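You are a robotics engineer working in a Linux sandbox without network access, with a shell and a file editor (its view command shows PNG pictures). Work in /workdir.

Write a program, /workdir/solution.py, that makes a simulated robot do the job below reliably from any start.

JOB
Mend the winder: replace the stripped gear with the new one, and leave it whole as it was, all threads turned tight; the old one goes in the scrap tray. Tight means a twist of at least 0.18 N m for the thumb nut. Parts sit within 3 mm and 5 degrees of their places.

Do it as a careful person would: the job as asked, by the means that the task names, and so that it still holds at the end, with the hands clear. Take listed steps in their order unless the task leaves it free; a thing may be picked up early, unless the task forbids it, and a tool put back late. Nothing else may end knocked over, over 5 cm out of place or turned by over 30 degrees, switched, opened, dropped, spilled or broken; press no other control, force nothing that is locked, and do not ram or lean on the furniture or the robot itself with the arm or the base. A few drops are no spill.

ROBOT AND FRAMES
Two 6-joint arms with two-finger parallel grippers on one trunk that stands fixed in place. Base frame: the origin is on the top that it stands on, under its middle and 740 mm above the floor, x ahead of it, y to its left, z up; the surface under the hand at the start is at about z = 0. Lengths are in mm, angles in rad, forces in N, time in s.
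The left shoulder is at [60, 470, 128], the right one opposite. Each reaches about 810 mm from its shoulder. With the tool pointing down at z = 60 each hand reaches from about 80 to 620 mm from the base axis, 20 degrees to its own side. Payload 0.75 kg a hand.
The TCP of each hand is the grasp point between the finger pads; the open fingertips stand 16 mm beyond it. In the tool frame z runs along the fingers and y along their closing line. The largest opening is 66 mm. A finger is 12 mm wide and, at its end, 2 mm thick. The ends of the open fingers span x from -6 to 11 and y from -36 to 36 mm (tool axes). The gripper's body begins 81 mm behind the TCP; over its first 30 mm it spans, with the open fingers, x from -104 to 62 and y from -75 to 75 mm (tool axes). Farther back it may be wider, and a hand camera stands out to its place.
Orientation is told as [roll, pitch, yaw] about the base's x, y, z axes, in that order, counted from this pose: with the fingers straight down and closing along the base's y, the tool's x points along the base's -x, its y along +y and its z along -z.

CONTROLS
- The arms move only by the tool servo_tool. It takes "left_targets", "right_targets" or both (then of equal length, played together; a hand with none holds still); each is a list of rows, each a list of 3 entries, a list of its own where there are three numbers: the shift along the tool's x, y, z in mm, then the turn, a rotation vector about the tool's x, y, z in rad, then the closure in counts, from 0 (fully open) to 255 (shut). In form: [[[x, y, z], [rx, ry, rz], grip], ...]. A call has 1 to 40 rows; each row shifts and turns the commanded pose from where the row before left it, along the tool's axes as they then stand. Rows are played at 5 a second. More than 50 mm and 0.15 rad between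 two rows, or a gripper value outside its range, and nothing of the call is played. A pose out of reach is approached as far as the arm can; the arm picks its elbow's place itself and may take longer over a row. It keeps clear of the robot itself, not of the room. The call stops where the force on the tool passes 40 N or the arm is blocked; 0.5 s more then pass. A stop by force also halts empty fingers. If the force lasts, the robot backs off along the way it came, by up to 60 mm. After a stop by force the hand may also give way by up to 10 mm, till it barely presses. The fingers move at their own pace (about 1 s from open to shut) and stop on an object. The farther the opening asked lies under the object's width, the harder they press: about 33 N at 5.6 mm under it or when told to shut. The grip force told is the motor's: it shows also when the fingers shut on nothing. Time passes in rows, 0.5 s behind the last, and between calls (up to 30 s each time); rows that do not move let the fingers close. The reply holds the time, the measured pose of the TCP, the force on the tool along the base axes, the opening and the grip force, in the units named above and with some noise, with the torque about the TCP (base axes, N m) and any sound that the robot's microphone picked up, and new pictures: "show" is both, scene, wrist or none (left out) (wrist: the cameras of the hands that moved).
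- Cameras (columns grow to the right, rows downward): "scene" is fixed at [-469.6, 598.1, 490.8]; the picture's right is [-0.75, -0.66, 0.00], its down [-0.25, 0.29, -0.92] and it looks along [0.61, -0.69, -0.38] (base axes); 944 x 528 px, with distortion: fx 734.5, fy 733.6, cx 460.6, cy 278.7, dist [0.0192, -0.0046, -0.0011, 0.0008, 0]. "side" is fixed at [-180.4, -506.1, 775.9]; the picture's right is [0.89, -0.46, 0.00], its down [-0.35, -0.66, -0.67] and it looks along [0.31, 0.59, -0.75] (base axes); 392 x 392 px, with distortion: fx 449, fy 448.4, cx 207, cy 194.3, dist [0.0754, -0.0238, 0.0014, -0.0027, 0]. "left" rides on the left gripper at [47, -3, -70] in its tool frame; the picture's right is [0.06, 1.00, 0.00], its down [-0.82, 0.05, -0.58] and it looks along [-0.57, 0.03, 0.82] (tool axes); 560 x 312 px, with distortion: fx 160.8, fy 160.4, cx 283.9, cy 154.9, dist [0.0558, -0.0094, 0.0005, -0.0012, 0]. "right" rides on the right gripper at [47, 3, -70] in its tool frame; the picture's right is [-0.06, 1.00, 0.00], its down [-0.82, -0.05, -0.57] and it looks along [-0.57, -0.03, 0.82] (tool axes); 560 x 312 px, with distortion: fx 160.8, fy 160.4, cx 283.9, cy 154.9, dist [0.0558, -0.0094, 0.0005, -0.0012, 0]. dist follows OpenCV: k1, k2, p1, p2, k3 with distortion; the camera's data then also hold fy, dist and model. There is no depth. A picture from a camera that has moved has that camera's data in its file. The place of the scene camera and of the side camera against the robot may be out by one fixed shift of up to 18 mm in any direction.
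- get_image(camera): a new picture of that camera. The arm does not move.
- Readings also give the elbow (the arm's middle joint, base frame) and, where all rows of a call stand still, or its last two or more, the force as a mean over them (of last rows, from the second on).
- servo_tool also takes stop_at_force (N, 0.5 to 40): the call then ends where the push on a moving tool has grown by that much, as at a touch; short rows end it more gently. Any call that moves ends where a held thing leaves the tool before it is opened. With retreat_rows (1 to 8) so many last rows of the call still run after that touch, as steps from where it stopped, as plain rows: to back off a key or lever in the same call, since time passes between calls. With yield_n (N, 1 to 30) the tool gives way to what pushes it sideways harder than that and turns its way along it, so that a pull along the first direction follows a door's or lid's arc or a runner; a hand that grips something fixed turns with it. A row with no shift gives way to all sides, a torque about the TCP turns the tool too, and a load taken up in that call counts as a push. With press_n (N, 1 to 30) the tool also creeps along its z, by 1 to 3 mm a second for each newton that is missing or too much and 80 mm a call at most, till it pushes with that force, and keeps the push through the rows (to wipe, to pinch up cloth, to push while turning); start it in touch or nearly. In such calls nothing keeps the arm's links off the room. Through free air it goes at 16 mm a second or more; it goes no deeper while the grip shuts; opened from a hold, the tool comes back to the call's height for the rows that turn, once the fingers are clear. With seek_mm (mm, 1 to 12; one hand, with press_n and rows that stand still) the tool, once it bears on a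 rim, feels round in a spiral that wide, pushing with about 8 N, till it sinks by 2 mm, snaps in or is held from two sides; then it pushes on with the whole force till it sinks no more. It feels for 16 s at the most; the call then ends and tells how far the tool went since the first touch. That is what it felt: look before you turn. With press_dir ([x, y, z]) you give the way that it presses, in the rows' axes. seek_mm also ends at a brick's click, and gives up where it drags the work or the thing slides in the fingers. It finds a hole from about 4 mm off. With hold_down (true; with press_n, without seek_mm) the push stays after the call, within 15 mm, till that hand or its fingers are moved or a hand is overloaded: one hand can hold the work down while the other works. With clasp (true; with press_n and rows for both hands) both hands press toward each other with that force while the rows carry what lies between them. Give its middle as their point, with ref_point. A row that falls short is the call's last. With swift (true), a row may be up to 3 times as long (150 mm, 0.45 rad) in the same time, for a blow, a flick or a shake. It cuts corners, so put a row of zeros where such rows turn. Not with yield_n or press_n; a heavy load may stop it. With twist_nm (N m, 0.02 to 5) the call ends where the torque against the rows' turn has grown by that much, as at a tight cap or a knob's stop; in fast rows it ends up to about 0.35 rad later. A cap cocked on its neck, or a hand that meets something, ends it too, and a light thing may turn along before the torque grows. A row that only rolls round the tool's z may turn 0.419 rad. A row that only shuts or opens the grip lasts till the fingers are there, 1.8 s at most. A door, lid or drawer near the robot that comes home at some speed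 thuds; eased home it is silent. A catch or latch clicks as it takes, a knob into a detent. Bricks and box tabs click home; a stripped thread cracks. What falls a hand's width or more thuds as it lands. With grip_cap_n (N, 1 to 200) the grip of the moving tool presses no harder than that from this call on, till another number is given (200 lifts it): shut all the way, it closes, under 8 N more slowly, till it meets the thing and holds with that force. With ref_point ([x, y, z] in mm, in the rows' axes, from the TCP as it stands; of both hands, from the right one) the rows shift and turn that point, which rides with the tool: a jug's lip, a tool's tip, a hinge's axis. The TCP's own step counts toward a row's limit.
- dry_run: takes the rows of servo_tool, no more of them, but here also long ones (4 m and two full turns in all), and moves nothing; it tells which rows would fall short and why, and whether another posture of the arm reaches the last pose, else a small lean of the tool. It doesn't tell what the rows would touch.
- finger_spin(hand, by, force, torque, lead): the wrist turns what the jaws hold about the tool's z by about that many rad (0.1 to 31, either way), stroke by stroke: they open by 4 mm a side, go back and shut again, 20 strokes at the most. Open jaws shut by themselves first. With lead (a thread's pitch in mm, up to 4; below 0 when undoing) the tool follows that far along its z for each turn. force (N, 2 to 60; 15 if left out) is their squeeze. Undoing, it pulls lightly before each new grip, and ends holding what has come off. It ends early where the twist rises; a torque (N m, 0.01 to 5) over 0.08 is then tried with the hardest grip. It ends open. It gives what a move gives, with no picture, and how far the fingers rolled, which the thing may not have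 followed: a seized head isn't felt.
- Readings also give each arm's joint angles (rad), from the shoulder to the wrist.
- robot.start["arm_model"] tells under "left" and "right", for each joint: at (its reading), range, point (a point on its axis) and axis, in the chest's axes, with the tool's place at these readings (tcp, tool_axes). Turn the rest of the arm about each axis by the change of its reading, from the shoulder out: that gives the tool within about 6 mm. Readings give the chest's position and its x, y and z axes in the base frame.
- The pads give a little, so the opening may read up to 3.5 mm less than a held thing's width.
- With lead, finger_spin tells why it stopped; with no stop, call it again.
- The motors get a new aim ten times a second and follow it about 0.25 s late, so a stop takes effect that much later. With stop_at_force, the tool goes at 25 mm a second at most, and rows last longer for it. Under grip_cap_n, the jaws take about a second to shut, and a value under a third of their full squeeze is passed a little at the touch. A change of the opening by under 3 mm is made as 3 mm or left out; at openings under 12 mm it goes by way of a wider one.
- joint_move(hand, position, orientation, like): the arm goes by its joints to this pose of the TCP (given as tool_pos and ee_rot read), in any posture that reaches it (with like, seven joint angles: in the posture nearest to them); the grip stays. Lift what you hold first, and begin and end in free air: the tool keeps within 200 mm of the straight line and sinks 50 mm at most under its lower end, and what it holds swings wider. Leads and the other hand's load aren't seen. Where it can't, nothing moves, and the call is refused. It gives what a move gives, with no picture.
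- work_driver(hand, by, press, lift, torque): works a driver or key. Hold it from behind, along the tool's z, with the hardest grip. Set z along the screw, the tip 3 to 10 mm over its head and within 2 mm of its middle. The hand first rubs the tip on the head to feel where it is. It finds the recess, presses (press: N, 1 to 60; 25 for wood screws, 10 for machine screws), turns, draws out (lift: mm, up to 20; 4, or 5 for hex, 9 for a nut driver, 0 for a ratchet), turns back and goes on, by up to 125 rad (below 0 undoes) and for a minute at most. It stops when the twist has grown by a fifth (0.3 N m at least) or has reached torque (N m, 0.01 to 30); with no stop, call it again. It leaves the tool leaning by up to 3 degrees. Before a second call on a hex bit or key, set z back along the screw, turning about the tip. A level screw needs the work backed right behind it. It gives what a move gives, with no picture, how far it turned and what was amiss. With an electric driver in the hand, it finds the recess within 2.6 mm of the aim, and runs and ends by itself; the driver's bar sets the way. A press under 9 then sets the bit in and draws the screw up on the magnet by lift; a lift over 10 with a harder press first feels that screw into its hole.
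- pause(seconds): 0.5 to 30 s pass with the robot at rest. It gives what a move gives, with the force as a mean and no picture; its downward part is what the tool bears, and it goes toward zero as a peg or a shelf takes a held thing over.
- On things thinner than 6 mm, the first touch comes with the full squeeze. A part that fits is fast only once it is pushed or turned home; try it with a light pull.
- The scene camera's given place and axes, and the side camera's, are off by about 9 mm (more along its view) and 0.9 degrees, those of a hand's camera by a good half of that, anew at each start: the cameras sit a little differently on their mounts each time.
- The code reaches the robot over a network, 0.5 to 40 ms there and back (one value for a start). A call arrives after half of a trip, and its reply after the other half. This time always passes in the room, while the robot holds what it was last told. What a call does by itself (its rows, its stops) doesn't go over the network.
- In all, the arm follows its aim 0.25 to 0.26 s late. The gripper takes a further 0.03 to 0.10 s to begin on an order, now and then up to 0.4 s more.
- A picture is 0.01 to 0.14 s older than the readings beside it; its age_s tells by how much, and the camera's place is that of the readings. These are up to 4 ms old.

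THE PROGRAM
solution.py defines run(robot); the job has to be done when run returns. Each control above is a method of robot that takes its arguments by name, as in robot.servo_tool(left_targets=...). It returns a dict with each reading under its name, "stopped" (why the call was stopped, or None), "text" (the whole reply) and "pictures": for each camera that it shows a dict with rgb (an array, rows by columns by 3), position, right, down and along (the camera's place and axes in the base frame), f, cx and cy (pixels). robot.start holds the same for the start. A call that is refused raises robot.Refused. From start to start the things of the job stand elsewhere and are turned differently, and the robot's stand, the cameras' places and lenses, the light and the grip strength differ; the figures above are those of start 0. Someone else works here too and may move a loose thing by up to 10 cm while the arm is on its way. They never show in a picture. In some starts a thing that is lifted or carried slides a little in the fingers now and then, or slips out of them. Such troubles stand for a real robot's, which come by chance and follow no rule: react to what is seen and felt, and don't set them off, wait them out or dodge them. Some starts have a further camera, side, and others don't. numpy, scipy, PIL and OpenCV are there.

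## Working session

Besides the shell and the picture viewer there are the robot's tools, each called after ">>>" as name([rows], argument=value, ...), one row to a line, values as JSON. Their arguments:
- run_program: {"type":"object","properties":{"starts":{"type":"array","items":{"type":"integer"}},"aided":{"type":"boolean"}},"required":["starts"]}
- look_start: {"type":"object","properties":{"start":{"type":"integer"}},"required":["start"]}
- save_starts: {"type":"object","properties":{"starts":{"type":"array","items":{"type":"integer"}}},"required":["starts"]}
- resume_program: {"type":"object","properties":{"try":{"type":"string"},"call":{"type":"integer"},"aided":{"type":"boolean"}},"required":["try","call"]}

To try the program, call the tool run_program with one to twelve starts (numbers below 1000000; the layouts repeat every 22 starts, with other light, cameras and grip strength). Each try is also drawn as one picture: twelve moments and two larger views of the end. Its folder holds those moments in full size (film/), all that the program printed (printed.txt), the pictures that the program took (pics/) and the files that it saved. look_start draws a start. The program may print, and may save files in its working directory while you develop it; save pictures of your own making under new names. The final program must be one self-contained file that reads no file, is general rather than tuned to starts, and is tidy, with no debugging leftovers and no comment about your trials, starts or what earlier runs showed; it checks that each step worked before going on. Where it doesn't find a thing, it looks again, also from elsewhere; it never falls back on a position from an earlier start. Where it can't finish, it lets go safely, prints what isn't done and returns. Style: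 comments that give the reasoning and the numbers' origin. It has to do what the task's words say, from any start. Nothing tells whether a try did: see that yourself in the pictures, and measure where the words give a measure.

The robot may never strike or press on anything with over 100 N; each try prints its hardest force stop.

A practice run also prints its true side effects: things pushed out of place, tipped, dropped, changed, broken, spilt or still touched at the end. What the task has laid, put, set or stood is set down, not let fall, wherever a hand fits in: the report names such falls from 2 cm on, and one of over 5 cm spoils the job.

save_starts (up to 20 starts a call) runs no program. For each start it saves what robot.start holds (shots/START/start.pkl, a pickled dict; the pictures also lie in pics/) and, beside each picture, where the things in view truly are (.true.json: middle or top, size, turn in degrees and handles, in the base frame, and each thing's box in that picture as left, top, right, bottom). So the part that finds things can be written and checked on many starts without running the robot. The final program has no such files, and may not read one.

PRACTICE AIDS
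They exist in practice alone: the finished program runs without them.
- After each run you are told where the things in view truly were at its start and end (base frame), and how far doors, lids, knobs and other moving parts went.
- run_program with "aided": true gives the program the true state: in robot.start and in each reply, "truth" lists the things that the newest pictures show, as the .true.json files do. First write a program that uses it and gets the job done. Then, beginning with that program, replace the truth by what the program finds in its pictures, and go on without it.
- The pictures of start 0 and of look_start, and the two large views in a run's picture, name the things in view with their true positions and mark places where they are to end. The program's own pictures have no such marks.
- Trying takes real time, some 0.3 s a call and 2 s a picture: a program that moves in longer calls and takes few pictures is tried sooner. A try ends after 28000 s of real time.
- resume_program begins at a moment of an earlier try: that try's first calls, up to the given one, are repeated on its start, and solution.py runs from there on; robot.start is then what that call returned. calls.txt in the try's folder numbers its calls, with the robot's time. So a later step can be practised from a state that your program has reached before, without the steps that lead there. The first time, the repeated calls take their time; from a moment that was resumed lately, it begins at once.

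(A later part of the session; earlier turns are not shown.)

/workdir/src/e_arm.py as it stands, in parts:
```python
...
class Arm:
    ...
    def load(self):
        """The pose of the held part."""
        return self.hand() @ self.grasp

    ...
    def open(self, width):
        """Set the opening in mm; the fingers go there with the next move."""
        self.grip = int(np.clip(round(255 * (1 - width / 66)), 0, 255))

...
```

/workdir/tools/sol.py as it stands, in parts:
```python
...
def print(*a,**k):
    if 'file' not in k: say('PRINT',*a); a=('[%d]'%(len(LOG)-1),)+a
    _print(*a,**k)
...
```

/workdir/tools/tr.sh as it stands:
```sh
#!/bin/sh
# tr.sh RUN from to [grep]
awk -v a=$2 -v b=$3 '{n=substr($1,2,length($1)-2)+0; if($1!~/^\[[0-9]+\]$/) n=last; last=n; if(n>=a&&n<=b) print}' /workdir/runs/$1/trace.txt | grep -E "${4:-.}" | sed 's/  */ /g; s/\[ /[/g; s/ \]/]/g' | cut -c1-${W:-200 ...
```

>>> run_program(starts=[53,64,65,66,67,68,69,70,71,72,73,74], aided=true)

```text
start 53: the program ran to its end; ended at 621 s after 332 calls; force stops 0; side effects: none; picture: runs/029_start53/film.png
truly, at the start (base frame, mm): drive gear middle [285.0, 110.0, 47.0], turned -90.0 degrees; cone gear middle [285.0, 5.0, 44.0], turned -90.0 degrees; new gear middle [215.0, -167.0, 11.0], turned -138.0 degrees; gear cover middle [285.0, 65.0, 37.0], turned -90.0 degrees; thumb nut middle [285.0, 50.0, 65.0], turned -90.0 degrees; crank middle [285.0, 131.0, 88.0], turned -90.0 degrees; yarn cone middle [285.0, 5.0, 99.0], turned -90.0 degrees; winder scrap top [280.0, 340.0, 4.0], turned -90.0 degrees; leaflet middle [492.0, 286.0, 133.0], turned -92.0 degrees; scrap tray middle [280.0, 340.0, 11.0], turned -90.0 degrees
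truly, at the end (base frame, mm): drive gear middle [285.0, 110.0, 47.0], turned -88.0 degrees; cone gear middle [285.0, 5.0, 44.0], turned -90.0 degrees; new gear middle [285.0, 50.0, 29.0], turned -90.0 degrees; gear cover middle [285.0, 64.0, 37.0], turned -90.0 degrees; thumb nut middle [285.0, 50.0, 65.0], turned -48.0 degrees; crank middle [285.0, 131.0, 88.0], turned -89.0 degrees; yarn cone middle [285.0, 5.0, 99.0], turned -90.0 degrees; stripped gear middle [287.0, 339.0, 15.0], turned -161.0 degrees; winder scrap top [280.0, 340.0, 4.0], turned -90.0 degrees; scrap tray middle [280.0, 340.0, 11.0], turned -90.0 degrees; leaflet middle [492.0, 286.0, 133.0], turned -92.0 degrees; yarn cake middle [615.0, -455.0, 30.0], turned 180.0 degrees; yarn cake middle [650.0, -560.0, 30.0], turned 180.0 degrees
[198] While screwing the thumb nut tight: the thumb nut slipped out of the fingers.
[332] The winder is mended.

start 64: the program ran to its end; ended at 624 s after 325 calls; force stops 0; side effects: none; picture: runs/029_start64/film.png
truly, at the start (base frame, mm): cone gear middle [235.0, 155.0, 44.0], turned -90.0 degrees; new gear middle [143.0, -25.0, 11.0], turned -3.0 degrees; gear cover middle [235.0, 215.0, 37.0], turned -90.0 degrees; thumb nut middle [235.0, 200.0, 65.0], turned -90.0 degrees; crank middle [235.0, 281.0, 88.0], turned -90.0 degrees; yarn cone middle [235.0, 155.0, 99.0], turned -90.0 degrees; winder scrap top [230.0, 490.0, 4.0], turned -90.0 degrees; leaflet middle [447.0, 227.0, 133.0], turned -96.0 degrees; scrap tray middle [230.0, 490.0, 11.0], turned -90.0 degrees; yarn cake middle [600.0, -410.0, 30.0], turned -180.0 degrees; yarn cake middle [565.0, -305.0, 30.0], turned -180.0 degrees
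truly, at the end (base frame, mm): drive gear middle [235.0, 260.0, 47.0], turned -90.0 degrees; cone gear middle [235.0, 155.0, 44.0], turned -90.0 degrees; new gear middle [235.0, 200.0, 29.0], turned -36.0 degrees; gear cover middle [236.0, 215.0, 37.0], turned -90.0 degrees; thumb nut middle [235.0, 200.0, 65.0], turned -35.0 degrees; crank middle [234.0, 281.0, 88.0], turned -89.0 degrees; yarn cone middle [235.0, 155.0, 99.0], turned -90.0 degrees; stripped gear middle [229.0, 493.0, 15.0], turned -124.0 degrees; winder scrap top [230.0, 490.0, 4.0], turned -90.0 degrees; scrap tray middle [230.0, 490.0, 11.0], turned -90.0 degrees; leaflet middle [447.0, 227.0, 133.0], turned -96.0 degrees; yarn cake middle [600.0, -410.0, 30.0], turned -180.0 degrees; yarn cake middle [565.0, -305.0, 30.0], turned -180.0 degrees
[114] While fitting the new gear: the new gear is not where it was.
[325] The winder is mended.

start 65: the program ran to its end; ended at 580 s after 330 calls; force stops 0; side effects: none; picture: runs/029_start65/film.png
truly, at the start (base frame, mm): drive gear middle [235.0, 160.0, 47.0], turned -90.0 degrees; new gear middle [96.0, 66.0, 11.0], turned -100.0 degrees; gear cover middle [235.0, 115.0, 37.0], turned -90.0 degrees; thumb nut middle [235.0, 100.0, 65.0], turned -90.0 degrees; crank middle [235.0, 181.0, 88.0], turned -90.0 degrees; yarn cone middle [235.0, 55.0, 99.0], turned -90.0 degrees; winder scrap top [230.0, 390.0, 4.0], turned -90.0 degrees; scrap tray middle [230.0, 390.0, 11.0], turned -90.0 degrees; leaflet middle [461.0, 153.0, 133.0], turned -100.0 degrees; yarn cake middle [565.0, -405.0, 30.0], turned -180.0 degrees; yarn cake middle [600.0, -510.0, 30.0], turned -180.0 degrees
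truly, at the end (base frame, mm): drive gear middle [235.0, 160.0, 47.0], turned -92.0 degrees; new gear middle [235.0, 100.0, 29.0], turned -18.0 degrees; gear cover middle [236.0, 114.0, 37.0], turned -91.0 degrees; thumb nut middle [235.0, 100.0, 65.0], turned -66.0 degrees; crank middle [235.0, 181.0, 88.0], turned -89.0 degrees; yarn cone middle [235.0, 55.0, 99.0], turned -90.0 degrees; stripped gear middle [232.0, 391.0, 15.0], turned -144.0 degrees; winder scrap top [230.0, 390.0, 4.0], turned -90.0 degrees; scrap tray middle [230.0, 390.0, 11.0], turned -90.0 degrees; yarn cake middle [565.0, -405.0, 30.0], turned -180.0 degrees; yarn cake middle [600.0, -510.0, 30.0], turned -180.0 degrees; leaflet middle [461.0, 153.0, 133.0], turned -100.0 degrees
[330] The winder is mended.

start 66: the program ran to its end; ended at 620 s after 326 calls; force stops 0; side effects: none; picture: runs/029_start66/film.png
truly, at the start (base frame, mm): drive gear middle [135.0, 60.0, 47.0], turned -90.0 degrees; cone gear middle [135.0, -45.0, 44.0], turned -90.0 degrees; new gear middle [46.0, -242.0, 11.0], turned 80.0 degrees; gear cover middle [135.0, 15.0, 37.0], turned -90.0 degrees; thumb nut middle [135.0, 0.0, 65.0], turned -90.0 degrees; crank middle [135.0, 81.0, 88.0], turned -90.0 degrees; yarn cone middle [135.0, -45.0, 99.0], turned -90.0 degrees; winder scrap top [130.0, 290.0, 4.0], turned -90.0 degrees; leaflet middle [391.0, 130.0, 133.0], turned -86.0 degrees; scrap tray middle [130.0, 290.0, 11.0], turned -90.0 degrees; yarn cake middle [500.0, -400.0, 30.0], turned 180.0 degrees
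truly, at the end (base frame, mm): drive gear middle [135.0, 60.0, 47.0], turned -90.0 degrees; cone gear middle [135.0, -45.0, 44.0], turned -91.0 degrees; new gear middle [135.0, 0.0, 29.0], turned 180.0 degrees; gear cover middle [134.0, 14.0, 37.0], turned -90.0 degrees; thumb nut middle [135.0, 0.0, 65.0], turned -70.0 degrees; crank middle [135.0, 81.0, 88.0], turned -90.0 degrees; yarn cone middle [135.0, -45.0, 99.0], turned -89.0 degrees; stripped gear middle [131.0, 290.0, 15.0], turned -16.0 degrees; winder scrap top [130.0, 290.0, 4.0], turned -90.0 degrees; yarn cake middle [465.0, -505.0, 30.0], turned 180.0 degrees; yarn cake middle [500.0, -400.0, 30.0], turned 180.0 degrees; yarn cake middle [500.0, -610.0, 30.0], turned 180.0 degrees; scrap tray middle [130.0, 290.0, 11.0], turned -90.0 degrees; leaflet middle [391.0, 130.0, 133.0], turned -86.0 degrees
[161] While fitting the cover: the cover has moved.
[326] The winder is mended.

start 67: the program ran to its end; ended at 609 s after 342 calls; force stops 0; side effects: none; picture: runs/029_start67/film.png
truly, at the start (base frame, mm): drive gear middle [285.0, 160.0, 47.0], turned -90.0 degrees; cone gear middle [285.0, 55.0, 44.0], turned -90.0 degrees; new gear middle [131.0, -38.0, 11.0], turned 25.0 degrees; gear cover middle [285.0, 115.0, 37.0], turned -90.0 degrees; thumb nut middle [285.0, 100.0, 65.0], turned -90.0 degrees; crank middle [285.0, 181.0, 88.0], turned -90.0 degrees; yarn cone middle [285.0, 55.0, 99.0], turned -90.0 degrees; winder scrap top [280.0, 390.0, 4.0], turned -90.0 degrees; scrap tray middle [280.0, 390.0, 11.0], turned -90.0 degrees; leaflet middle [546.0, 288.0, 133.0], turned -95.0 degrees; yarn cake middle [615.0, -405.0, 30.0], turned -180.0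 degrees
truly, at the end (base frame, mm): drive gear middle [285.0, 160.0, 47.0], turned -91.0 degrees; cone gear middle [285.0, 55.0, 44.0], turned -90.0 degrees; new gear middle [285.0, 100.0, 29.0], turned 108.0 degrees; gear cover middle [285.0, 115.0, 37.0], turned -90.0 degrees; thumb nut middle [285.0, 100.0, 65.0], turned -45.0 degrees; crank middle [285.0, 182.0, 88.0], turned -90.0 degrees; yarn cone middle [285.0, 55.0, 99.0], turned -90.0 degrees; stripped gear middle [284.0, 392.0, 15.0], turned -160.0 degrees; winder scrap top [280.0, 390.0, 4.0], turned -90.0 degrees; scrap tray middle [280.0, 390.0, 11.0], turned -90.0 degrees; leaflet middle [546.0, 288.0, 133.0], turned -95.0 degrees; yarn cake middle [615.0, -405.0, 30.0], turned -180.0 degrees
[342] The winder is mended.

start 68: the program ran to its end; ended at 568 s after 299 calls; force stops 0; side effects: none; picture: runs/029_start68/film.png
truly, at the start (base frame, mm): drive gear middle [285.0, 160.0, 47.0], turned -90.0 degrees; cone gear middle [285.0, 55.0, 44.0], turned -90.0 degrees; new gear middle [101.0, 73.0, 11.0], turned 139.0 degrees; gear cover middle [285.0, 115.0, 37.0], turned -90.0 degrees; thumb nut middle [285.0, 100.0, 65.0], turned -90.0 degrees; crank middle [285.0, 181.0, 88.0], turned -90.0 degrees; yarn cone middle [285.0, 55.0, 99.0], turned -90.0 degrees; winder scrap top [280.0, 390.0, 4.0], turned -90.0 degrees; scrap tray middle [280.0, 390.0, 11.0], turned -90.0 degrees; leaflet middle [555.0, 255.0, 133.0], turned -80.0 degrees; yarn cake middle [615.0, -405.0, 30.0], turned -180.0 degrees
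truly, at the end (base frame, mm): drive gear middle [285.0, 160.0, 47.0], turned -89.0 degrees; cone gear middle [285.0, 55.0, 44.0], turned -90.0 degrees; new gear middle [285.0, 100.0, 29.0], turned -143.0 degrees; gear cover middle [285.0, 114.0, 37.0], turned -90.0 degrees; thumb nut middle [285.0, 100.0, 65.0], turned -54.0 degrees; crank middle [285.0, 182.0, 88.0], turned -89.0 degrees; yarn cone middle [285.0, 55.0, 99.0], turned -90.0 degrees; stripped gear middle [283.0, 390.0, 15.0], turned -161.0 degrees; winder scrap top [280.0, 390.0, 4.0], turned -90.0 degrees; scrap tray middle [280.0, 390.0, 11.0], turned -90.0 degrees; leaflet middle [555.0, 255.0, 133.0], turned -80.0 degrees; yarn cake middle [615.0, -405.0, 30.0], turned -180.0 degrees
[299] The winder is mended.

start 69: the program ran to its end; ended at 608 s after 332 calls; force stops 0; side effects: none; picture: runs/029_start69/film.png
truly, at the start (base frame, mm): drive gear middle [235.0, 160.0, 47.0], turned -90.0 degrees; cone gear middle [235.0, 55.0, 44.0], turned -90.0 degrees; new gear middle [130.0, -173.0, 11.0], turned 71.0 degrees; gear cover middle [235.0, 115.0, 37.0], turned -90.0 degrees; thumb nut middle [235.0, 100.0, 65.0], turned -90.0 degrees; crank middle [235.0, 181.0, 88.0], turned -90.0 degrees; yarn cone middle [235.0, 55.0, 99.0], turned -90.0 degrees; winder scrap top [230.0, 390.0, 4.0], turned -90.0 degrees; leaflet middle [422.0, 244.0, 133.0], turned -88.0 degrees; scrap tray middle [230.0, 390.0, 11.0], turned -90.0 degrees; yarn cake middle [565.0, -405.0, 30.0], turned -180.0 degrees; yarn cake middle [600.0, -510.0, 30.0], turned -180.0 degrees
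truly, at the end (base frame, mm): drive gear middle [235.0, 160.0, 47.0], turned -91.0 degrees; cone gear middle [235.0, 55.0, 44.0], turned -90.0 degrees; new gear middle [235.0, 100.0, 29.0], turned 143.0 degrees; gear cover middle [235.0, 114.0, 37.0], turned -90.0 degrees; thumb nut middle [235.0, 100.0, 65.0], turned 94.0 degrees; crank middle [235.0, 181.0, 88.0], turned -90.0 degrees; yarn cone middle [235.0, 55.0, 99.0], turned -90.0 degrees; stripped gear middle [231.0, 388.0, 15.0], turned -160.0 degrees; winder scrap top [230.0, 390.0, 4.0], turned -90.0 degrees; scrap tray middle [230.0, 390.0, 11.0], turned -90.0 degrees; leaflet middle [422.0, 244.0, 133.0], turned -88.0 degrees; yarn cake middle [565.0, -405.0, 30.0], turned -180.0 degrees; yarn cake middle [600.0, -510.0, 30.0], turned -180.0 degrees
[332] The winder is mended.

start 70: the program ran to its end; ended at 650 s after 316 calls; force stops 0; side effects: none; picture: runs/029_start70/film.png
truly, at the start (base frame, mm): drive gear middle [235.0, 260.0, 47.0], turned -90.0 degrees; cone gear middle [235.0, 155.0, 44.0], turned -90.0 degrees; new gear middle [287.0, -78.0, 11.0], turned -42.0 degrees; gear cover middle [235.0, 215.0, 37.0], turned -90.0 degrees; thumb nut middle [235.0, 200.0, 65.0], turned -90.0 degrees; crank middle [235.0, 281.0, 88.0], turned -90.0 degrees; yarn cone middle [235.0, 155.0, 99.0], turned -90.0 degrees; winder scrap top [230.0, 490.0, 4.0], turned -90.0 degrees; leaflet middle [449.0, 177.0, 133.0], turned -94.0 degrees; scrap tray middle [230.0, 490.0, 11.0], turned -90.0 degrees; yarn cake middle [600.0, -410.0, 30.0], turned -180.0 degrees; yarn cake middle [565.0, -305.0, 30.0], turned -180.0 degrees
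truly, at the end (base frame, mm): drive gear middle [235.0, 260.0, 47.0], turned -77.0 degrees; cone gear middle [235.0, 155.0, 44.0], turned -61.0 degrees; new gear middle [235.0, 200.0, 29.0], turned 36.0 degrees; gear cover middle [234.0, 215.0, 37.0], turned -90.0 degrees; thumb nut middle [235.0, 200.0, 65.0], turned -44.0 degrees; crank middle [235.0, 281.0, 88.0], turned -90.0 degrees; yarn cone middle [235.0, 155.0, 99.0], turned -90.0 degrees; stripped gear middle [229.0, 495.0, 15.0], turned -126.0 degrees; winder scrap top [230.0, 490.0, 4.0], turned -90.0 degrees; scrap tray middle [230.0, 490.0, 11.0], turned -90.0 degrees; leaflet middle [449.0, 177.0, 133.0], turned -94.0 degrees; yarn cake middle [600.0, -410.0, 30.0], turned -180.0 degrees; yarn cake middle [565.0, -305.0, 30.0], turned -180.0 degrees
[316] The winder is mended.

start 71: the program ran to its end; ended at 657 s after 362 calls; force stops 0; side effects: none; picture: runs/029_start71/film.png
truly, at the start (base frame, mm): drive gear middle [235.0, 160.0, 47.0], turned -90.0 degrees; cone gear middle [235.0, 55.0, 44.0], turned -90.0 degrees; new gear middle [307.0, -101.0, 11.0], turned -74.0 degrees; gear cover middle [235.0, 115.0, 37.0], turned -90.0 degrees; thumb nut middle [235.0, 100.0, 65.0], turned -90.0 degrees; crank middle [235.0, 181.0, 88.0], turned -90.0 degrees; yarn cone middle [235.0, 55.0, 99.0], turned -90.0 degrees; winder scrap top [230.0, 390.0, 4.0], turned -90.0 degrees; scrap tray middle [230.0, 390.0, 11.0], turned -90.0 degrees; leaflet middle [535.0, 228.0, 133.0], turned -79.0 degrees; yarn cake middle [565.0, -405.0, 30.0], turned -180.0 degrees; yarn cake middle [600.0, -510.0, 30.0], turned -180.0 degrees
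truly, at the end (base frame, mm): drive gear middle [235.0, 160.0, 47.0], turned -89.0 degrees; cone gear middle [235.0, 55.0, 44.0], turned -103.0 degrees; new gear middle [235.0, 100.0, 29.0], turned -53.0 degrees; gear cover middle [236.0, 115.0, 37.0], turned -90.0 degrees; thumb nut middle [235.0, 100.0, 65.0], turned -53.0 degrees; crank middle [235.0, 181.0, 88.0], turned -89.0 degrees; yarn cone middle [235.0, 55.0, 99.0], turned -21.0 degrees; stripped gear middle [230.0, 390.0, 15.0], turned -144.0 degrees; winder scrap top [230.0, 390.0, 4.0], turned -90.0 degrees; scrap tray middle [230.0, 390.0, 11.0], turned -90.0 degrees; yarn cake middle [565.0, -405.0, 30.0], turned -180.0 degrees; yarn cake middle [600.0, -510.0, 30.0], turned -180.0 degrees; leaflet middle [535.0, 228.0, 133.0], turned -79.0 degrees; yarn cake middle [600.0, -300.0, 30.0], turned -180.0 degrees
[107] While taking the cover off: the cover slipped out of the fingers.
[318] While fitting the yarn cone: there is no room to put the yarn cone there.
[362] The winder is mended.

start 72: the program ran to its end; ended at 589 s after 315 calls; force stops 0; side effects: none; picture: runs/029_start72/film.png
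truly, at the start (base frame, mm): drive gear middle [235.0, 210.0, 47.0], turned -90.0 degrees; cone gear middle [235.0, 105.0, 44.0], turned -90.0 degrees; new gear middle [194.0, -73.0, 11.0], turned -177.0 degrees; gear cover middle [235.0, 165.0, 37.0], turned -90.0 degrees; thumb nut middle [235.0, 150.0, 65.0], turned -90.0 degrees; crank middle [235.0, 231.0, 88.0], turned -90.0 degrees; yarn cone middle [235.0, 105.0, 99.0], turned -90.0 degrees; winder scrap top [230.0, 440.0, 4.0], turned -90.0 degrees; scrap tray middle [230.0, 440.0, 11.0], turned -90.0 degrees; yarn cake middle [565.0, -355.0, 30.0], turned -180.0 degrees; leaflet middle [531.0, 248.0, 133.0], turned -83.0 degrees; yarn cake middle [600.0, -460.0, 30.0], turned -180.0 degrees
truly, at the end (base frame, mm): drive gear middle [235.0, 210.0, 47.0], turned -90.0 degrees; cone gear middle [235.0, 105.0, 44.0], turned -90.0 degrees; new gear middle [235.0, 150.0, 29.0], turned -108.0 degrees; gear cover middle [236.0, 165.0, 37.0], turned -91.0 degrees; thumb nut middle [235.0, 150.0, 65.0], turned -55.0 degrees; crank middle [235.0, 232.0, 88.0], turned -89.0 degrees; yarn cone middle [235.0, 105.0, 99.0], turned -90.0 degrees; stripped gear middle [232.0, 442.0, 15.0], turned -144.0 degrees; winder scrap top [230.0, 440.0, 4.0], turned -90.0 degrees; scrap tray middle [230.0, 440.0, 11.0], turned -90.0 degrees; leaflet middle [531.0, 248.0, 133.0], turned -83.0 degrees; yarn cake middle [565.0, -355.0, 30.0], turned -180.0 degrees; yarn cake middle [600.0, -460.0, 30.0], turned -180.0 degrees
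[254] While fitting the crank: the crank has slid in the fingers.
[315] The winder is mended.

start 73: the program ran to its end; ended at 702 s after 400 calls; force stops 0; side effects: none; picture: runs/029_start73/film.png
truly, at the start (base frame, mm): drive gear middle [285.0, 260.0, 47.0], turned -90.0 degrees; cone gear middle [285.0, 155.0, 44.0], turned -90.0 degrees; new gear middle [294.0, -12.0, 11.0], turned -66.0 degrees; gear cover middle [285.0, 215.0, 37.0], turned -90.0 degrees; thumb nut middle [285.0, 200.0, 65.0], turned -90.0 degrees; crank middle [285.0, 281.0, 88.0], turned -90.0 degrees; yarn cone middle [285.0, 155.0, 99.0], turned -90.0 degrees; winder scrap top [280.0, 490.0, 4.0], turned -90.0 degrees; scrap tray middle [280.0, 490.0, 11.0], turned -90.0 degrees
truly, at the end (base frame, mm): drive gear middle [285.0, 260.0, 47.0], turned -94.0 degrees; cone gear middle [285.0, 155.0, 44.0], turned -90.0 degrees; new gear middle [285.0, 200.0, 29.0], turned -36.0 degrees; gear cover middle [285.0, 215.0, 37.0], turned -90.0 degrees; thumb nut middle [285.0, 200.0, 65.0], turned -67.0 degrees; crank middle [285.0, 281.0, 88.0], turned -90.0 degrees; yarn cone middle [285.0, 155.0, 99.0], turned -91.0 degrees; stripped gear middle [288.0, 491.0, 15.0], turned -159.0 degrees; winder scrap top [280.0, 490.0, 4.0], turned -90.0 degrees; scrap tray middle [280.0, 490.0, 11.0], turned -90.0 degrees; leaflet middle [573.0, 222.0, 133.0], turned -79.0 degrees
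[162] While fitting the new gear: the new gear does not sit right.
[325] While fitting the crank: the crank does not sit right.
[400] The winder is mended.

start 74: the program ran to its end; ended at 608 s after 311 calls; force stops 0; side effects: none; picture: runs/029_start74/film.png
truly, at the start (base frame, mm): drive gear middle [285.0, 210.0, 47.0], turned -90.0 degrees; cone gear middle [285.0, 105.0, 44.0], turned -90.0 degrees; new gear middle [240.0, -125.0, 11.0], turned -7.0 degrees; gear cover middle [285.0, 165.0, 37.0], turned -90.0 degrees; thumb nut middle [285.0, 150.0, 65.0], turned -90.0 degrees; crank middle [285.0, 231.0, 88.0], turned -90.0 degrees; yarn cone middle [285.0, 105.0, 99.0], turned -90.0 degrees; winder scrap top [280.0, 440.0, 4.0], turned -90.0 degrees; leaflet middle [500.0, 300.0, 133.0], turned -80.0 degrees; scrap tray middle [280.0, 440.0, 11.0], turned -90.0 degrees; yarn cake middle [615.0, -355.0, 30.0], turned -180.0 degrees
truly, at the end (base frame, mm): drive gear middle [285.0, 210.0, 47.0], turned -89.0 degrees; cone gear middle [285.0, 105.0, 44.0], turned -90.0 degrees; new gear middle [285.0, 150.0, 29.0], turned 72.0 degrees; gear cover middle [285.0, 165.0, 37.0], turned -90.0 degrees; thumb nut middle [285.0, 150.0, 65.0], turned -74.0 degrees; crank middle [285.0, 231.0, 88.0], turned -89.0 degrees; yarn cone middle [285.0, 105.0, 99.0], turned -90.0 degrees; stripped gear middle [278.0, 439.0, 15.0], turned -162.0 degrees; winder scrap top [280.0, 440.0, 4.0], turned -90.0 degrees; scrap tray middle [280.0, 440.0, 11.0], turned -90.0 degrees; leaflet middle [500.0, 300.0, 133.0], turned -80.0 degrees; yarn cake middle [615.0, -355.0, 30.0], turned -180.0 degrees
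[311] The winder is mended.
```

```bash
cd /workdir; grep -E "=====|PRINT" runs/029_start70/trace.txt; python3 - <<'E'
import pickle
for run in ('029_start70','029_start71','029_start73'):
    L=pickle.load(open(f'/workdir/runs/{run}/log.pkl','rb'))
    last={}
    print(run)
    for i,e in enumerate(L):
        for t in e['out'].get('truth',[]):
            if t['name'] in('drive gear','cone gear','yarn cone'):
                y=t.get('yaw')
                if t['name'] not in last or abs(y-last[t['name']])>1.5: print(' ',i,t['name'],y,t.get('centre')); last[t['name']]=y
E
```

```text
[0] ===== finding the winder and the parts t=0
[13] ===== bringing the new gear within reach t=41
[28] ===== taking the yarn cone off t=67
[44] ===== taking the crank off t=101
[60] ===== taking the thumb nut off t=130
[108] ===== taking the cover off t=236
[122] ===== putting the stripped gear in the tray t=267
[141] ===== fitting the new gear t=302
[166] ===== fitting the cover t=356
[192] ===== screwing the thumb nut tight t=409
[261] ===== fitting the crank t=563
[281] ===== fitting the yarn cone t=592
[315] ===== taking the hands away t=645
[316] PRINT The winder is mended.
029_start70
  0 drive gear -90.0 [235.0, 260.0, 47.0]
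  0 cone gear -90.0 [235.0, 155.0, 44.0]
  0 yarn cone -90.0 [235.0, 155.0, 99.0]
  186 drive gear -77.0 [235.0, 260.0, 47.0]
  186 cone gear -67.0 [235.0, 155.0, 44.0]
  294 cone gear -62.0 [235.0, 155.0, 44.0]
029_start71
  0 drive gear -90.0 [235.0, 160.0, 47.0]
  0 cone gear -90.0 [235.0, 55.0, 44.0]
  0 yarn cone -90.0 [235.0, 55.0, 99.0]
  140 yarn cone -134.0 [112.0, 9.0, 22.0]
  321 yarn cone -116.0 [314.0, 273.0, 58.0]
  335 yarn cone -21.0 [235.0, 55.0, 133.0]
  339 cone gear -92.0 [235.0, 55.0, 44.0]
  340 cone gear -94.0 [235.0, 55.0, 44.0]
  341 cone gear -102.0 [235.0, 55.0, 44.0]
029_start73
  0 drive gear -90.0 [285.0, 260.0, 47.0]
  0 cone gear -90.0 [285.0, 155.0, 44.0]
  0 yarn cone -90.0 [285.0, 155.0, 99.0]
  319 drive gear -92.0 [285.0, 260.0, 47.0]
  321 drive gear -89.0 [285.0, 260.0, 47.0]
  353 drive gear -93.0 [285.0, 260.0, 47.0]
```

```bash
cd /workdir; W=220 tools/tr.sh 029_start70 166 315 | grep -v "fix l" | awk 'NR<=62 || /\[(2[6-9]|3[01])[0-9]\]/' | cut -c1-220
```

```text
[166] move 1 miss [0.9 -2.6 -0.4] hand [1.6 -1.4 102.8] yaw 1.23 w 38.5 F [-1.2 -0.1 -8.7] Tz 0.00
[166] track new gear True 0.92/144 [-0.3 -0.2 19.7] yaw 72.1 tilt 0.7 | TRUE [0. 0. 29.] yaw 126 tilt 0 z [18.0, 40.0]
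[166] ===== fitting the cover t=356
[167] move 1 miss [0.4 -3.2 2.8] hand [-145.6 1.9 104.1] yaw 0.78 w 42.5 F [3.1 -12.2 1.7] Tz 0.01
[167] track cover True 0.93/188 [-147.2 4.6 -0.2] yaw 0.5 tilt 0.6 | TRUE [-147. 20. 21.] yaw 0 tilt 0 z [0.0, 43.0]
[168] move 1 miss [0.7 -1.1 0.] hand [-145.7 4.9 64.3] yaw 0.78 w 42.5 F [1.3 -2.5 5.9] Tz 0.04
[168] track cover True 0.81/171 [-147.3 4.6 0.1] yaw 0.4 tilt 0.4 | TRUE [-147. 20. 21.] yaw 0 tilt 0 z [0.0, 43.0]
[168] settle 0.9 hand [-146.1 4.8 64.3] yaw 0.78 w 42.5 F [1.3 -2.5 5.9] Tz 0.04
[169] move 1 miss [0.5 -1.2 0.3] hand [-145.7 4.9 46.9] yaw 0.79 w 42.5 F [0.1 -1.9 7.] Tz -0.08
[169] track cover True 0.83/162 [-147.4 4.7 0.3] yaw 0.4 tilt 0.2 | TRUE [-147. 20. 21.] yaw 0 tilt 0 z [0.0, 43.0]
[172] settle 1.0 hand [-146.4 6.6 47.4] yaw 0.79 w 42.5 F [-0.9 3.4 -1.2] Tz -0.10
[173] fingers 0 gf 32.8 hand [-146.5 6.2 47.5] yaw 0.79 w 27.3 F [-0.8 3. 1.] Tz -0.05
[174] move 1 miss [-0. -2.5 0.8] hand [-146.6 3.7 64.3] yaw 0.79 w 27.3 F [0. -2.5 -8.6] Tz 0.00 load [-148. 2.7 17.2]
[174] grasp cover 0.90 in hand [2.4 -0.1 46.9] lean [-0.5 0.4] w 27.3 load [-148. 2.5 17.3] yaw 0.3 tilt 0.1 | TRUE [-147. 18. 38.] yaw 0 tilt 0 z [17.0, 59.0]
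[175] move 2 miss [0.2 -0.2 -0.3] hand [1.8 1.2 140.7] yaw 0.78 w 27.3 F [-5.4 6.2 -3.1] Tz 0.00 load [0.2 0.2 93.7]
[175] grasp cover 0.76 in hand [2.4 -0.1 47.1] lean [-0.5 0.7] w 27.3 load [0.5 0.2 93.4] yaw -0.5 tilt 0.3 | TRUE [1. 15. 114.] yaw -1 tilt 0 z [92.0, 136.0]
[176] move 1 miss [1. -1.4 0.3] hand [2.7 -0.4 104.5] yaw 0.79 w 27.3 F [1.2 -1.6 5.1] Tz -0.05 load [0.9 -1.4 57.3]
[176] grasp cover 0.75 in hand [2.2 -0.3 47.3] lean [-0.5 0.6] w 27.3 load [1.1 -1.4 57.2] yaw 0.0 tilt 0.1 | TRUE [1. 13. 78.] yaw 0 tilt 0 z [56.0, 100.0]
[181] settle 3.6 hand [0.9 -0.9 105.] yaw 0.78 w 27.3 F [-2.6 2.4 -0.2] Tz -0.02 load [-0.2 -2.9 57.7]
[182] dip 7.7 hand [0.5 -1.7 97.] yaw 0.78 w 27.3 F [-5.1 7.2 2.1] Tz 0.02 load [-1.1 -2.8 49.8]
[185] touch 41.5 hand [1.3 -3.2 95.1] yaw 0.78 w 27.3 F [1.9 -1.3 18.2] Tz -0.05 load [-0.1 -4.5 47.8]
[186] > the left tool went since the first touch: [-0.7, 5.1, -31.5]
[186] > stopped in row 3 (left hand): it sank and bears again, or is held from two sides; the commanded pose is now the measured one
[187] sync hand [0.8 2. 63.4] yaw 0.78 w 27.3 F [0.1 0.2 6.1] Tz -0.03 load [-0.3 0.1 16.1]
[187] seek hand [0.8 2. 63.4] yaw 0.78 w 27.3 F [0.1 0.2 6.1] Tz -0.03 load [-0.3 0.1 16.1]
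[188] touch 7.8 hand [0.8 2.1 63.4] yaw 0.78 w 27.3 F [1. -0.2 12.7] Tz -0.07 load [-0.2 0.2 16.1]
[189] grasp cover 0.72 in hand [2. 0.4 46.7] lean [0.1 -0.3] w 27.3 load [-0.5 0.7 16.4] yaw -0.0 tilt 0.3 | TRUE [-1. 15. 37.] yaw 0 tilt 0 z [16.0, 59.0]
[190] relax hand [0.8 1.9 63.1] yaw 0.78 w 27.3 F [3. -5.7 -0.4] Tz 0.05 load [-0.6 0.6 16.3]
[191] fingers 42.6 gf 0.1 hand [0.8 1.9 63.2] yaw 0.77 w 43.1 F [2.7 -3.9 -1.3] Tz -0.04
[192] move 1 miss [0. -2.2 1.5] hand [0.5 -0. 119.6] yaw 0.77 w 43.1 F [0.9 0. -9.6] Tz -0.02
[192] track cover True 0.92/156 [-0.3 0.1 15.8] yaw -0.2 tilt 0.7 | TRUE [-1. 15. 37.] yaw 0 tilt 0 z [16.0, 59.0]
[192] ===== screwing the thumb nut tight t=409
[193] move 2 miss [-0.6 0.7 -0.6] hand [-14.1 174.6 72.8] yaw 0.10 w 40.3 F [-0.4 -1.3 7.3] Tz 0.01
[193] track thumb nut True 0.98/75 [-13.6 173.9 -1.1] yaw -144.0 tilt 0.5 | TRUE [-14. 174. 6.] yaw -59 tilt 0 z [0.0, 12.0]
[194] move 1 miss [1. 0.1 0.7] hand [-12.3 174.1 37.1] yaw 0.10 w 40.3 F [1. -1.5 8.] Tz -0.05
[194] track thumb nut True 0.89/74 [-13.7 173.9 -1.1] yaw -144.0 tilt 0.6 | TRUE [-14. 174. 6.] yaw -59 tilt 0 z [0.0, 12.0]
[194] settle 0.7 hand [-12.3 174. 37.3] yaw 0.10 w 40.3 F [1. -1.5 8.] Tz -0.05
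[195] move 1 miss [0.7 -2.6 -1.1] hand [-12.8 171.3 17.4] yaw 0.10 w 40.3 F [1.5 0.1 7.9] Tz -0.03
[195] track thumb nut True 0.86/75 [-13.5 173.9 -0.8] yaw -144.0 tilt 0.6 | TRUE [-14. 174. 6.] yaw -59 tilt 0 z [0.0, 12.0]
[197] settle 0.9 hand [-13.5 173.2 19.] yaw 0.10 w 40.3 F [2.5 -2.4 -6.5] Tz -0.01
[198] fingers 0 gf 33.1 hand [-13.4 172.9 19.2] yaw 0.11 w 25.7 F [2.4 0.6 -0.2] Tz 0.02
[199] move 1 miss [0.6 -1.5 0.1] hand [-12.8 171.3 35.3] yaw 0.11 w 25.7 F [0.9 0.9 -12.1] Tz 0.08 load [-12.7 171.3 15.3]
[199] grasp thumb nut 0.93 in hand [-0. 0.1 19.9] lean [0.2 0.] w 25.7 load [-12.8 171.8 15.3] yaw -143.8 tilt 0.3 | TRUE [-13. 172. 22.] yaw -59 tilt 0 z [16.0, 28.0]
[200] move 3 miss [1. 0.4 2.] hand [1.2 0.4 107.9] yaw 1.68 w 25.7 F [1.1 -1.5 5.8] Tz -0.05 load [1.1 0.3 88.]
[200] grasp thumb nut 0.85 in hand [0.2 0.1 19.7] lean [0.2 0.1] w 25.7 load [1.1 -0.1 88.2] yaw -53.9 tilt 0.3 | TRUE [1. -1. 95.] yaw 31 tilt 0 z [89.0, 101.0]
[201] move 1 miss [-0.3 -0. -1.7] hand [-0.2 0.2 90.] yaw 1.69 w 25.7 F [1.6 -0.8 5.5] Tz -0.04 load [-0.3 -0.1 70.3]
[201] grasp thumb nut 0.82 in hand [-0.3 0.1 20.4] lean [0.2 0.1] w 25.7 load [-0.3 0.5 69.5] yaw -53.5 tilt 0.2 | TRUE [0. 0. 77.] yaw 32 tilt 1 z [71.0, 83.0]
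[202] settle 0.6 hand [0.6 -0.4 91.8] yaw 1.70 w 25.7 F [3.9 -3. -4.2] Tz 0.02 load [0.7 -0.4 71.4]
[203] dip 6.4 hand [0.3 -0.1 85.1] yaw 1.70 w 24.6 F [-4.9 7.2 1.3] Tz 0.05 load [0.1 0.2 64.7]
[205] touch 6.7 hand [0.3 -0.1 85.1] yaw 1.70 w 24.6 F [-3. 2.2 15.1] Tz -0.02 load [0.2 0.2 64.7]
[206] > the left tool went since the first touch: [0.1, 0.0, -0.6]
[207] sync hand [0.6 -0.2 84.2] yaw 1.70 w 24.6 F [-0.3 0.3 7.1] Tz 0.00 load [0.4 -0.1 63.9]
[207] seek hand [0.6 -0.2 84.2] yaw 1.70 w 24.6 F [-0.3 0.3 7.1] Tz 0.00 load [0.4 -0.1 63.9]
[208] touch 5.0 hand [0.6 -0.2 84.1] yaw 1.70 w 24.6 F [0.6 -1.4 14.] Tz 0.02 load [0.4 -0.1 63.8]
[209] roll -5.50 True hand [0.4 0.2 82.6] yaw 2.50 w 24.9 F [0.7 2.6 7.5] Tz 0.08 load [0. 0.2 62.2]
[210] move 1 miss [-0.3 0.2 -6.3] hand [0.2 0.5 84.3] yaw 2.50 w 24.9 F [-0.4 -1.9 -27.3] Tz 0.04 load [-0.3 0.5 63.9]
[211] relax hand [0.2 0.6 84.4] yaw 2.50 w 24.6 F [2.5 -4.2 -0.5] Tz -0.03 load [-0.3 0.6 64.]
[212] fingers 40.4 gf 0.0 hand [0.2 0.4 84.4] yaw 2.50 w 40.7 F [2.9 -3.6 1.6] Tz -0.03
[213] roll 5.49 True hand [0.8 0.3 84.6] yaw 1.69 w 40.7 F [0.5 -0.5 -1.8] Tz -0.01
[213] track thumb nut True 0.80/75 [0.3 0.1 64.3] yaw -0.0 tilt 0.4 | TRUE [0. 0. 71.] yaw 89 tilt 0 z [65.0, 77.0]
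[214] settle 0.8 hand [-0.2 -0.6 83.3] yaw 1.69 w 40.7 F [-3.2 6. -0.1] Tz 0.05
[215] fingers 0 gf 33.0 hand [0.5 -0.4 83.3] yaw 1.69 w 25.5 F [2.1 0.4 4.9] Tz -0.02
[260] sync hand [0.4 0.3 78.6] yaw -0.19 w 40.7 F [0. 0.6 4.3] Tz -0.01
[261] move 1 miss [1.4 0. 0.9] hand [1.8 0.9 134.5] yaw -0.19 w 40.7 F [1.1 0.2 -8.7] Tz 0.01
[261] track thumb nut True 0.94/59 [0.2 -0. 58.6] yaw 0.0 tilt 1.2 | TRUE [0. 0. 65.] yaw 46 tilt 0 z [59.0, 71.0]
[261] ===== fitting the crank t=563
[262] move 1 miss [-1. 1. 0.3] hand [86.1 188. 75.3] yaw 1.31 w 40.7 F [2.4 0.3 7.3] Tz -0.21
[262] track crank True 0.89/156 [86.3 162.1 3.2] yaw -0.4 tilt 17.4 | TRUE [86. 189. 20.] yaw -1 tilt 17 z [-13.0, 52.0]
[263] move 1 miss [1.1 0.2 0.6] hand [88.3 175.7 40.] yaw 1.30 w 40.7 F [1.9 0.6 7.1] Tz -0.18
[263] track crank True 0.86/159 [86.3 162.2 3.1] yaw -0.3 tilt 17.8 | TRUE [86. 189. 20.] yaw -1 tilt 17 z [-13.0, 52.0]
[263] settle 0.9 hand [88.6 175.6 40.] yaw 1.30 w 40.7 F [1.9 0.6 7.1] Tz -0.18
[264] move 1 miss [0.2 -0.2 -0.4] hand [87.2 170.1 21.6] yaw 1.31 w 40.7 F [2.9 1.8 7.1] Tz -0.21
[264] track crank True 0.84/159 [86.2 162.4 3.1] yaw -0.5 tilt 17.7 | TRUE [86. 189. 20.] yaw -1 tilt 17 z [-13.0, 52.0]
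[264] settle 0.6 hand [87.1 170.1 21.6] yaw 1.31 w 40.7 F [2.9 1.8 7.1] Tz -0.21
[265] fingers 0 gf 32.9 hand [86.9 170.1 21.3] yaw 1.31 w 22.0 F [1.9 0.8 7.4] Tz -0.19
[266] move 1 miss [0.9 0.2 -0.1] hand [87.9 170.3 37.2] yaw 1.31 w 22.0 F [-0.1 -1. -10.2] Tz 0.15 load [87.2 162.5 19.]
[266] grasp crank 0.82 in hand [1.8 0.2 19.9] lean [-0. 0.1] w 22.0 load [86.9 162.4 18.8] yaw -0.7 tilt 18.0 | TRUE [87. 189. 36.] yaw -1 tilt 18 z [3.0, 68.0]
[267] move 2 miss [0.6 0.9 -0.1] hand [1.3 62.6 113.7] yaw 1.31 w 22.0 F [-5.8 7.3 -4.6] Tz 0.02 load [0.8 60.8 93.9]
[267] grasp crank 0.73 in hand [2. 0.2 19.7] lean [-0. 0.2] w 22.0 load [1.3 60.6 94.1] yaw -0.2 tilt 0.6 | TRUE [1. 82. 118.] yaw 0 tilt 0 z [94.0, 141.0]
[268] move 1 miss [-0.3 -0.6 -0.4] hand [0.5 61.2 99.3] yaw 1.31 w 22.0 F [1.3 -0.1 6.9] Tz -0.08 load [-0.3 59.4 79.6]
[268] grasp crank 0.73 in hand [2.2 0.1 19.6] lean [0. 0.3] w 22.0 load [0. 59.1 79.7] yaw 0.3 tilt 0.2 | TRUE [-1. 80. 103.] yaw 0 tilt 0 z [80.0, 127.0]
[270] settle 0.5 hand [1. 61.9 99.6] yaw 1.31 w 22.0 F [2.4 -2.9 -7.8] Tz 0.01 load [0.5 59.6 80.]
[271] dip 7.0 hand [0.8 62.4 93.5] yaw 1.31 w 22.0 F [-3. 2.4 3.4] Tz -0.01 load [0. 60.4 73.9]
[276] > heard: snap
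[277] touch 17.9 hand [1.7 61.4 83.3] yaw 1.30 w 22.0 F [1.4 1.2 24.8] Tz -0.08 load [1. 59.3 63.7]
[278] grasp crank 0.72 in hand [2. 0.2 19.4] lean [0.8 0.1] w 22.0 load [0.7 59.4 63.8] yaw -0.0 tilt 0.8 | TRUE [0. 81. 88.] yaw 0 tilt 0 z [64.0, 111.0]
[279] relax hand [1.5 61.2 83.3] yaw 1.30 w 22.0 F [-0.6 1.8 -1.4] Tz 0.01 load [0.8 59.3 63.8]
[280] fingers 39.8 gf 0.1 hand [1.7 61.3 83.3] yaw 1.30 w 40.0 F [-1.1 0.1 -3.4] Tz 0.09
[281] move 1 miss [1. 0. 1.6] hand [2.6 61.3 139.9] yaw 1.31 w 40.0 F [-0.3 -0.8 -8.4] Tz -0.02
[281] track crank True 0.89/155 [0.4 59.7 64.2] yaw 0.2 tilt 0.6 | TRUE [0. 81. 88.] yaw 0 tilt 0 z [64.0, 111.0]
[281] ===== fitting the yarn cone t=592
[282] move 1 miss [-3.1 0.4 0.4] hand [-118.9 -134.3 124.5] yaw -0.00 w 51.9 F [-1.7 15. -4.2] Tz 0.06
[282] find yarn cone [('0.96', [-119.0, -135.0, 0.0], 0), ('0.78', [473.0, -348.0, 29.0], 101), ('0.78', [471.0, -348.0, 29.0], 101), ('0.76', [538.0, -373.0, 29.0], 101)]
[282] track yarn cone True 0.70/182 0.71/182 0.42/121 0.36/106 0.44/145 0.44/146 0.71/182 [-119. -134.8 -0.2] yaw -0.3 tilt 0.1 | TRUE [-119. -134. 41.] yaw 0 tilt 0 z [0.0, 81.0]
[283] move 1 miss [-1.3 -0.4 1.6] hand [-118.2 -135.1 89.4] yaw -0.01 w 51.9 F [1.3 -2.4 7.5] Tz 0.03
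[283] track yarn cone True 0.74/171 [-118.7 -134.8 -0.2] yaw -0.3 tilt 0.2 | TRUE [-119. -134. 41.] yaw 0 tilt 0 z [0.0, 81.0]
[283] settle 1.0 hand [-118.4 -135.2 89.5] yaw -0.01 w 51.9 F [1.3 -2.4 7.5] Tz 0.03
[284] move 1 miss [0.2 -0.6 1.4] hand [-116.7 -135.3 71.3] yaw -0.00 w 51.9 F [-0.8 -3.6 5.] Tz 0.00
[284] track yarn cone True 0.79/166 [-119. -134.7 -0.4] yaw -0.3 tilt 0.0 | TRUE [-119. -134. 41.] yaw 0 tilt 0 z [0.0, 81.0]
[285] settle 0.8 hand [-116.4 -135.1 70.4] yaw -0.00 w 51.9 F [2.1 -10. 2.4] Tz -0.01
[286] fingers 0 gf 32.8 hand [-116.8 -134.7 69.9] yaw -0.00 w 30.8 F [0.8 -7. 1.5] Tz 0.01
[287] move 1 miss [0. -0.1 1.2] hand [-116.8 -134.8 87.1] yaw 0.00 w 30.8 F [1.1 0.2 -8.4] Tz -0.02 load [-118.9 -134.8 16.8]
[287] grasp yarn cone 0.72 in hand [2.4 -0.4 70.] lean [-0. 0.7] w 30.8 load [-119.1 -135.2 17.1] yaw -0.2 tilt 0.6 | TRUE [-119. -134. 58.] yaw 0 tilt 1 z [17.0, 99.0]
[288] move 2 miss [-0.8 1.2 1.3] hand [1.6 -44.2 159.3] yaw 0.00 w 30.8 F [0.9 -1.6 -6.6] Tz 0.01 load [-0.6 -43.9 89.3]
[288] grasp yarn cone 0.62 in hand [2.5 -0.4 69.8] lean [-0.1 0.7] w 30.8 load [0.1 -43.6 89.5] yaw 0.0 tilt 0.2 | TRUE [0. -44. 130.] yaw 0 tilt 0 z [89.0, 170.0]
[289] move 1 miss [-0.2 0.3 -0.5] hand [2.2 -45. 143.3] yaw 0.00 w 30.8 F [2.2 -0.4 6.8] Tz -0.02 load [-0.1 -44.4 73.5]
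[289] grasp yarn cone 0.65 in hand [2.6 -0.4 69.8] lean [-0.1 0.7] w 30.8 load [-0.2 -44.5 73.1] yaw 0.0 tilt 0.2 | TRUE [-1. -45. 113.] yaw 0 tilt 0 z [73.0, 154.0]
[291] settle 0.4 hand [2.4 -45.5 144.6] yaw 0.00 w 30.8 F [4.3 -5.5 -5.3] Tz 0.07 load [0.3 -45.6 74.9]
[292] dip 7.9 hand [2.7 -45.8 137.7] yaw 0.00 w 30.8 F [-2.5 3.3 2.2] Tz 0.00 load [0. -44.7 68.]
[297] touch 18.0 hand [3.6 -46.6 129.1] yaw 0.00 w 30.8 F [4.8 -5.7 18.7] Tz -0.05 load [1.1 -45.9 59.3]
[298] relax hand [3.7 -46.7 129.1] yaw 0.00 w 30.8 F [0. -1.7 1.6] Tz 0.01 load [1.2 -46. 59.3]
[299] fingers 51.5 gf 0.1 hand [3.8 -46.7 129.2] yaw 0.00 w 51.7 F [1. -1.5 0.1] Tz 0.04
[300] move 1 miss [0.3 0.9 0.1] hand [3.9 -46.6 184.3] yaw -0.00 w 51.7 F [0.2 0.2 -8.9] Tz -0.04
[300] find yarn cone [('0.94', [0.0, -46.0, 62.0], 0), ('0.93', [-1.0, -46.0, 66.0], 0), ('0.91', [2.0, -45.0, 58.0], 0), ('0.89', [-1.0, -45.0, 70.0], 0)]
[300] track yarn cone True 0.69/180 0.68/180 0.68/180 0.69/180 0.69/180 0.69/180 [0.2 -45.4 60.2] yaw -0.1 tilt 0.1 | TRUE [0. -45. 100.] yaw 0 tilt 0 z [59.0, 140.0]
[301] move 1 miss [-0.5 -0.4 -1.5] hand [3.5 -45.4 180.8] yaw -0.00 w 0.0 F [7.5 -14.3 4.5] Tz -0.02
[302] move 1 miss [0.4 0.9 -0.5] hand [4.4 -44.1 166.8] yaw -0.00 w 0.0 F [-0.1 -2.4 6.8] Tz 0.03
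[303] move 1 miss [-0.6 -0.1 -1.2] hand [3.4 -45.2 159.1] yaw -0.00 w 0.0 F [-1.2 1.2 3.6] Tz 0.01
[305] touch 12.0 hand [4. -45.9 157.2] yaw -0.00 w 0.0 F [1.4 -2. 12.] Tz -0.03
[306] bear 8.0 hand [4.1 -46.2 157.2] yaw -0.00 w 0.0 F [-1.2 0.7 11.8] Tz -0.05
[307] bear 10.5 hand [4.3 -46.1 157.2] yaw -0.01 w 0.0 F [-4.7 4.9 12.3] Tz -0.02
[308] bear 13.0 hand [4.4 -46.2 157.2] yaw -0.01 w 0.0 F [0.3 -3.8 22.5] Tz -0.04
[309] bear 15.5 hand [4.6 -46.1 157.2] yaw -0.01 w 0.0 F [-0.3 -2.9 21.3] Tz 0.02
[310] bear 18.0 hand [4.6 -46.1 157.2] yaw -0.01 w 0.0 F [0.9 -4.7 26.] Tz 0.02
[311] bear 20.5 hand [4.6 -46. 157.] yaw -0.01 w 0.0 F [2.6 -4.8 28.9] Tz -0.03
[312] > heard: snap
[312] bear 23.0 hand [4.2 -45.7 156.3] yaw -0.01 w 0.0 F [-0.8 0.7 30.] Tz -0.01
[313] relax hand [4.1 -45.9 156.2] yaw -0.01 w 0.0 F [2.8 -3.8 3.5] Tz -0.03
[314] move 1 miss [0.6 -0.3 0.7] hand [4.6 -45.4 173.] yaw -0.00 w 0.0 F [-0.3 -1. -7.7] Tz -0.03
[315] move 1 miss [-0. 1. 1.4] hand [4. -44. 198.7] yaw 0.00 w 51.3 F [-0.1 0.1 -8.1] Tz -0.04
[315] find yarn cone [('0.93', [0.0, -45.0, 62.0], 0), ('0.91', [1.0, -45.0, 58.0], 0), ('0.90', [0.0, -45.0, 66.0], 0), ('0.87', [-2.0, -45.0, 70.0], 0)]
[315] track yarn cone True 0.71/181 0.71/181 0.71/181 0.72/181 0.72/180 [0.1 -45. 59.8] yaw -0.1 tilt 0.2 | TRUE [0. -45. 99.] yaw 0 tilt 0 z [58.0, 139.0]
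[315] ===== taking the hands away t=645
```

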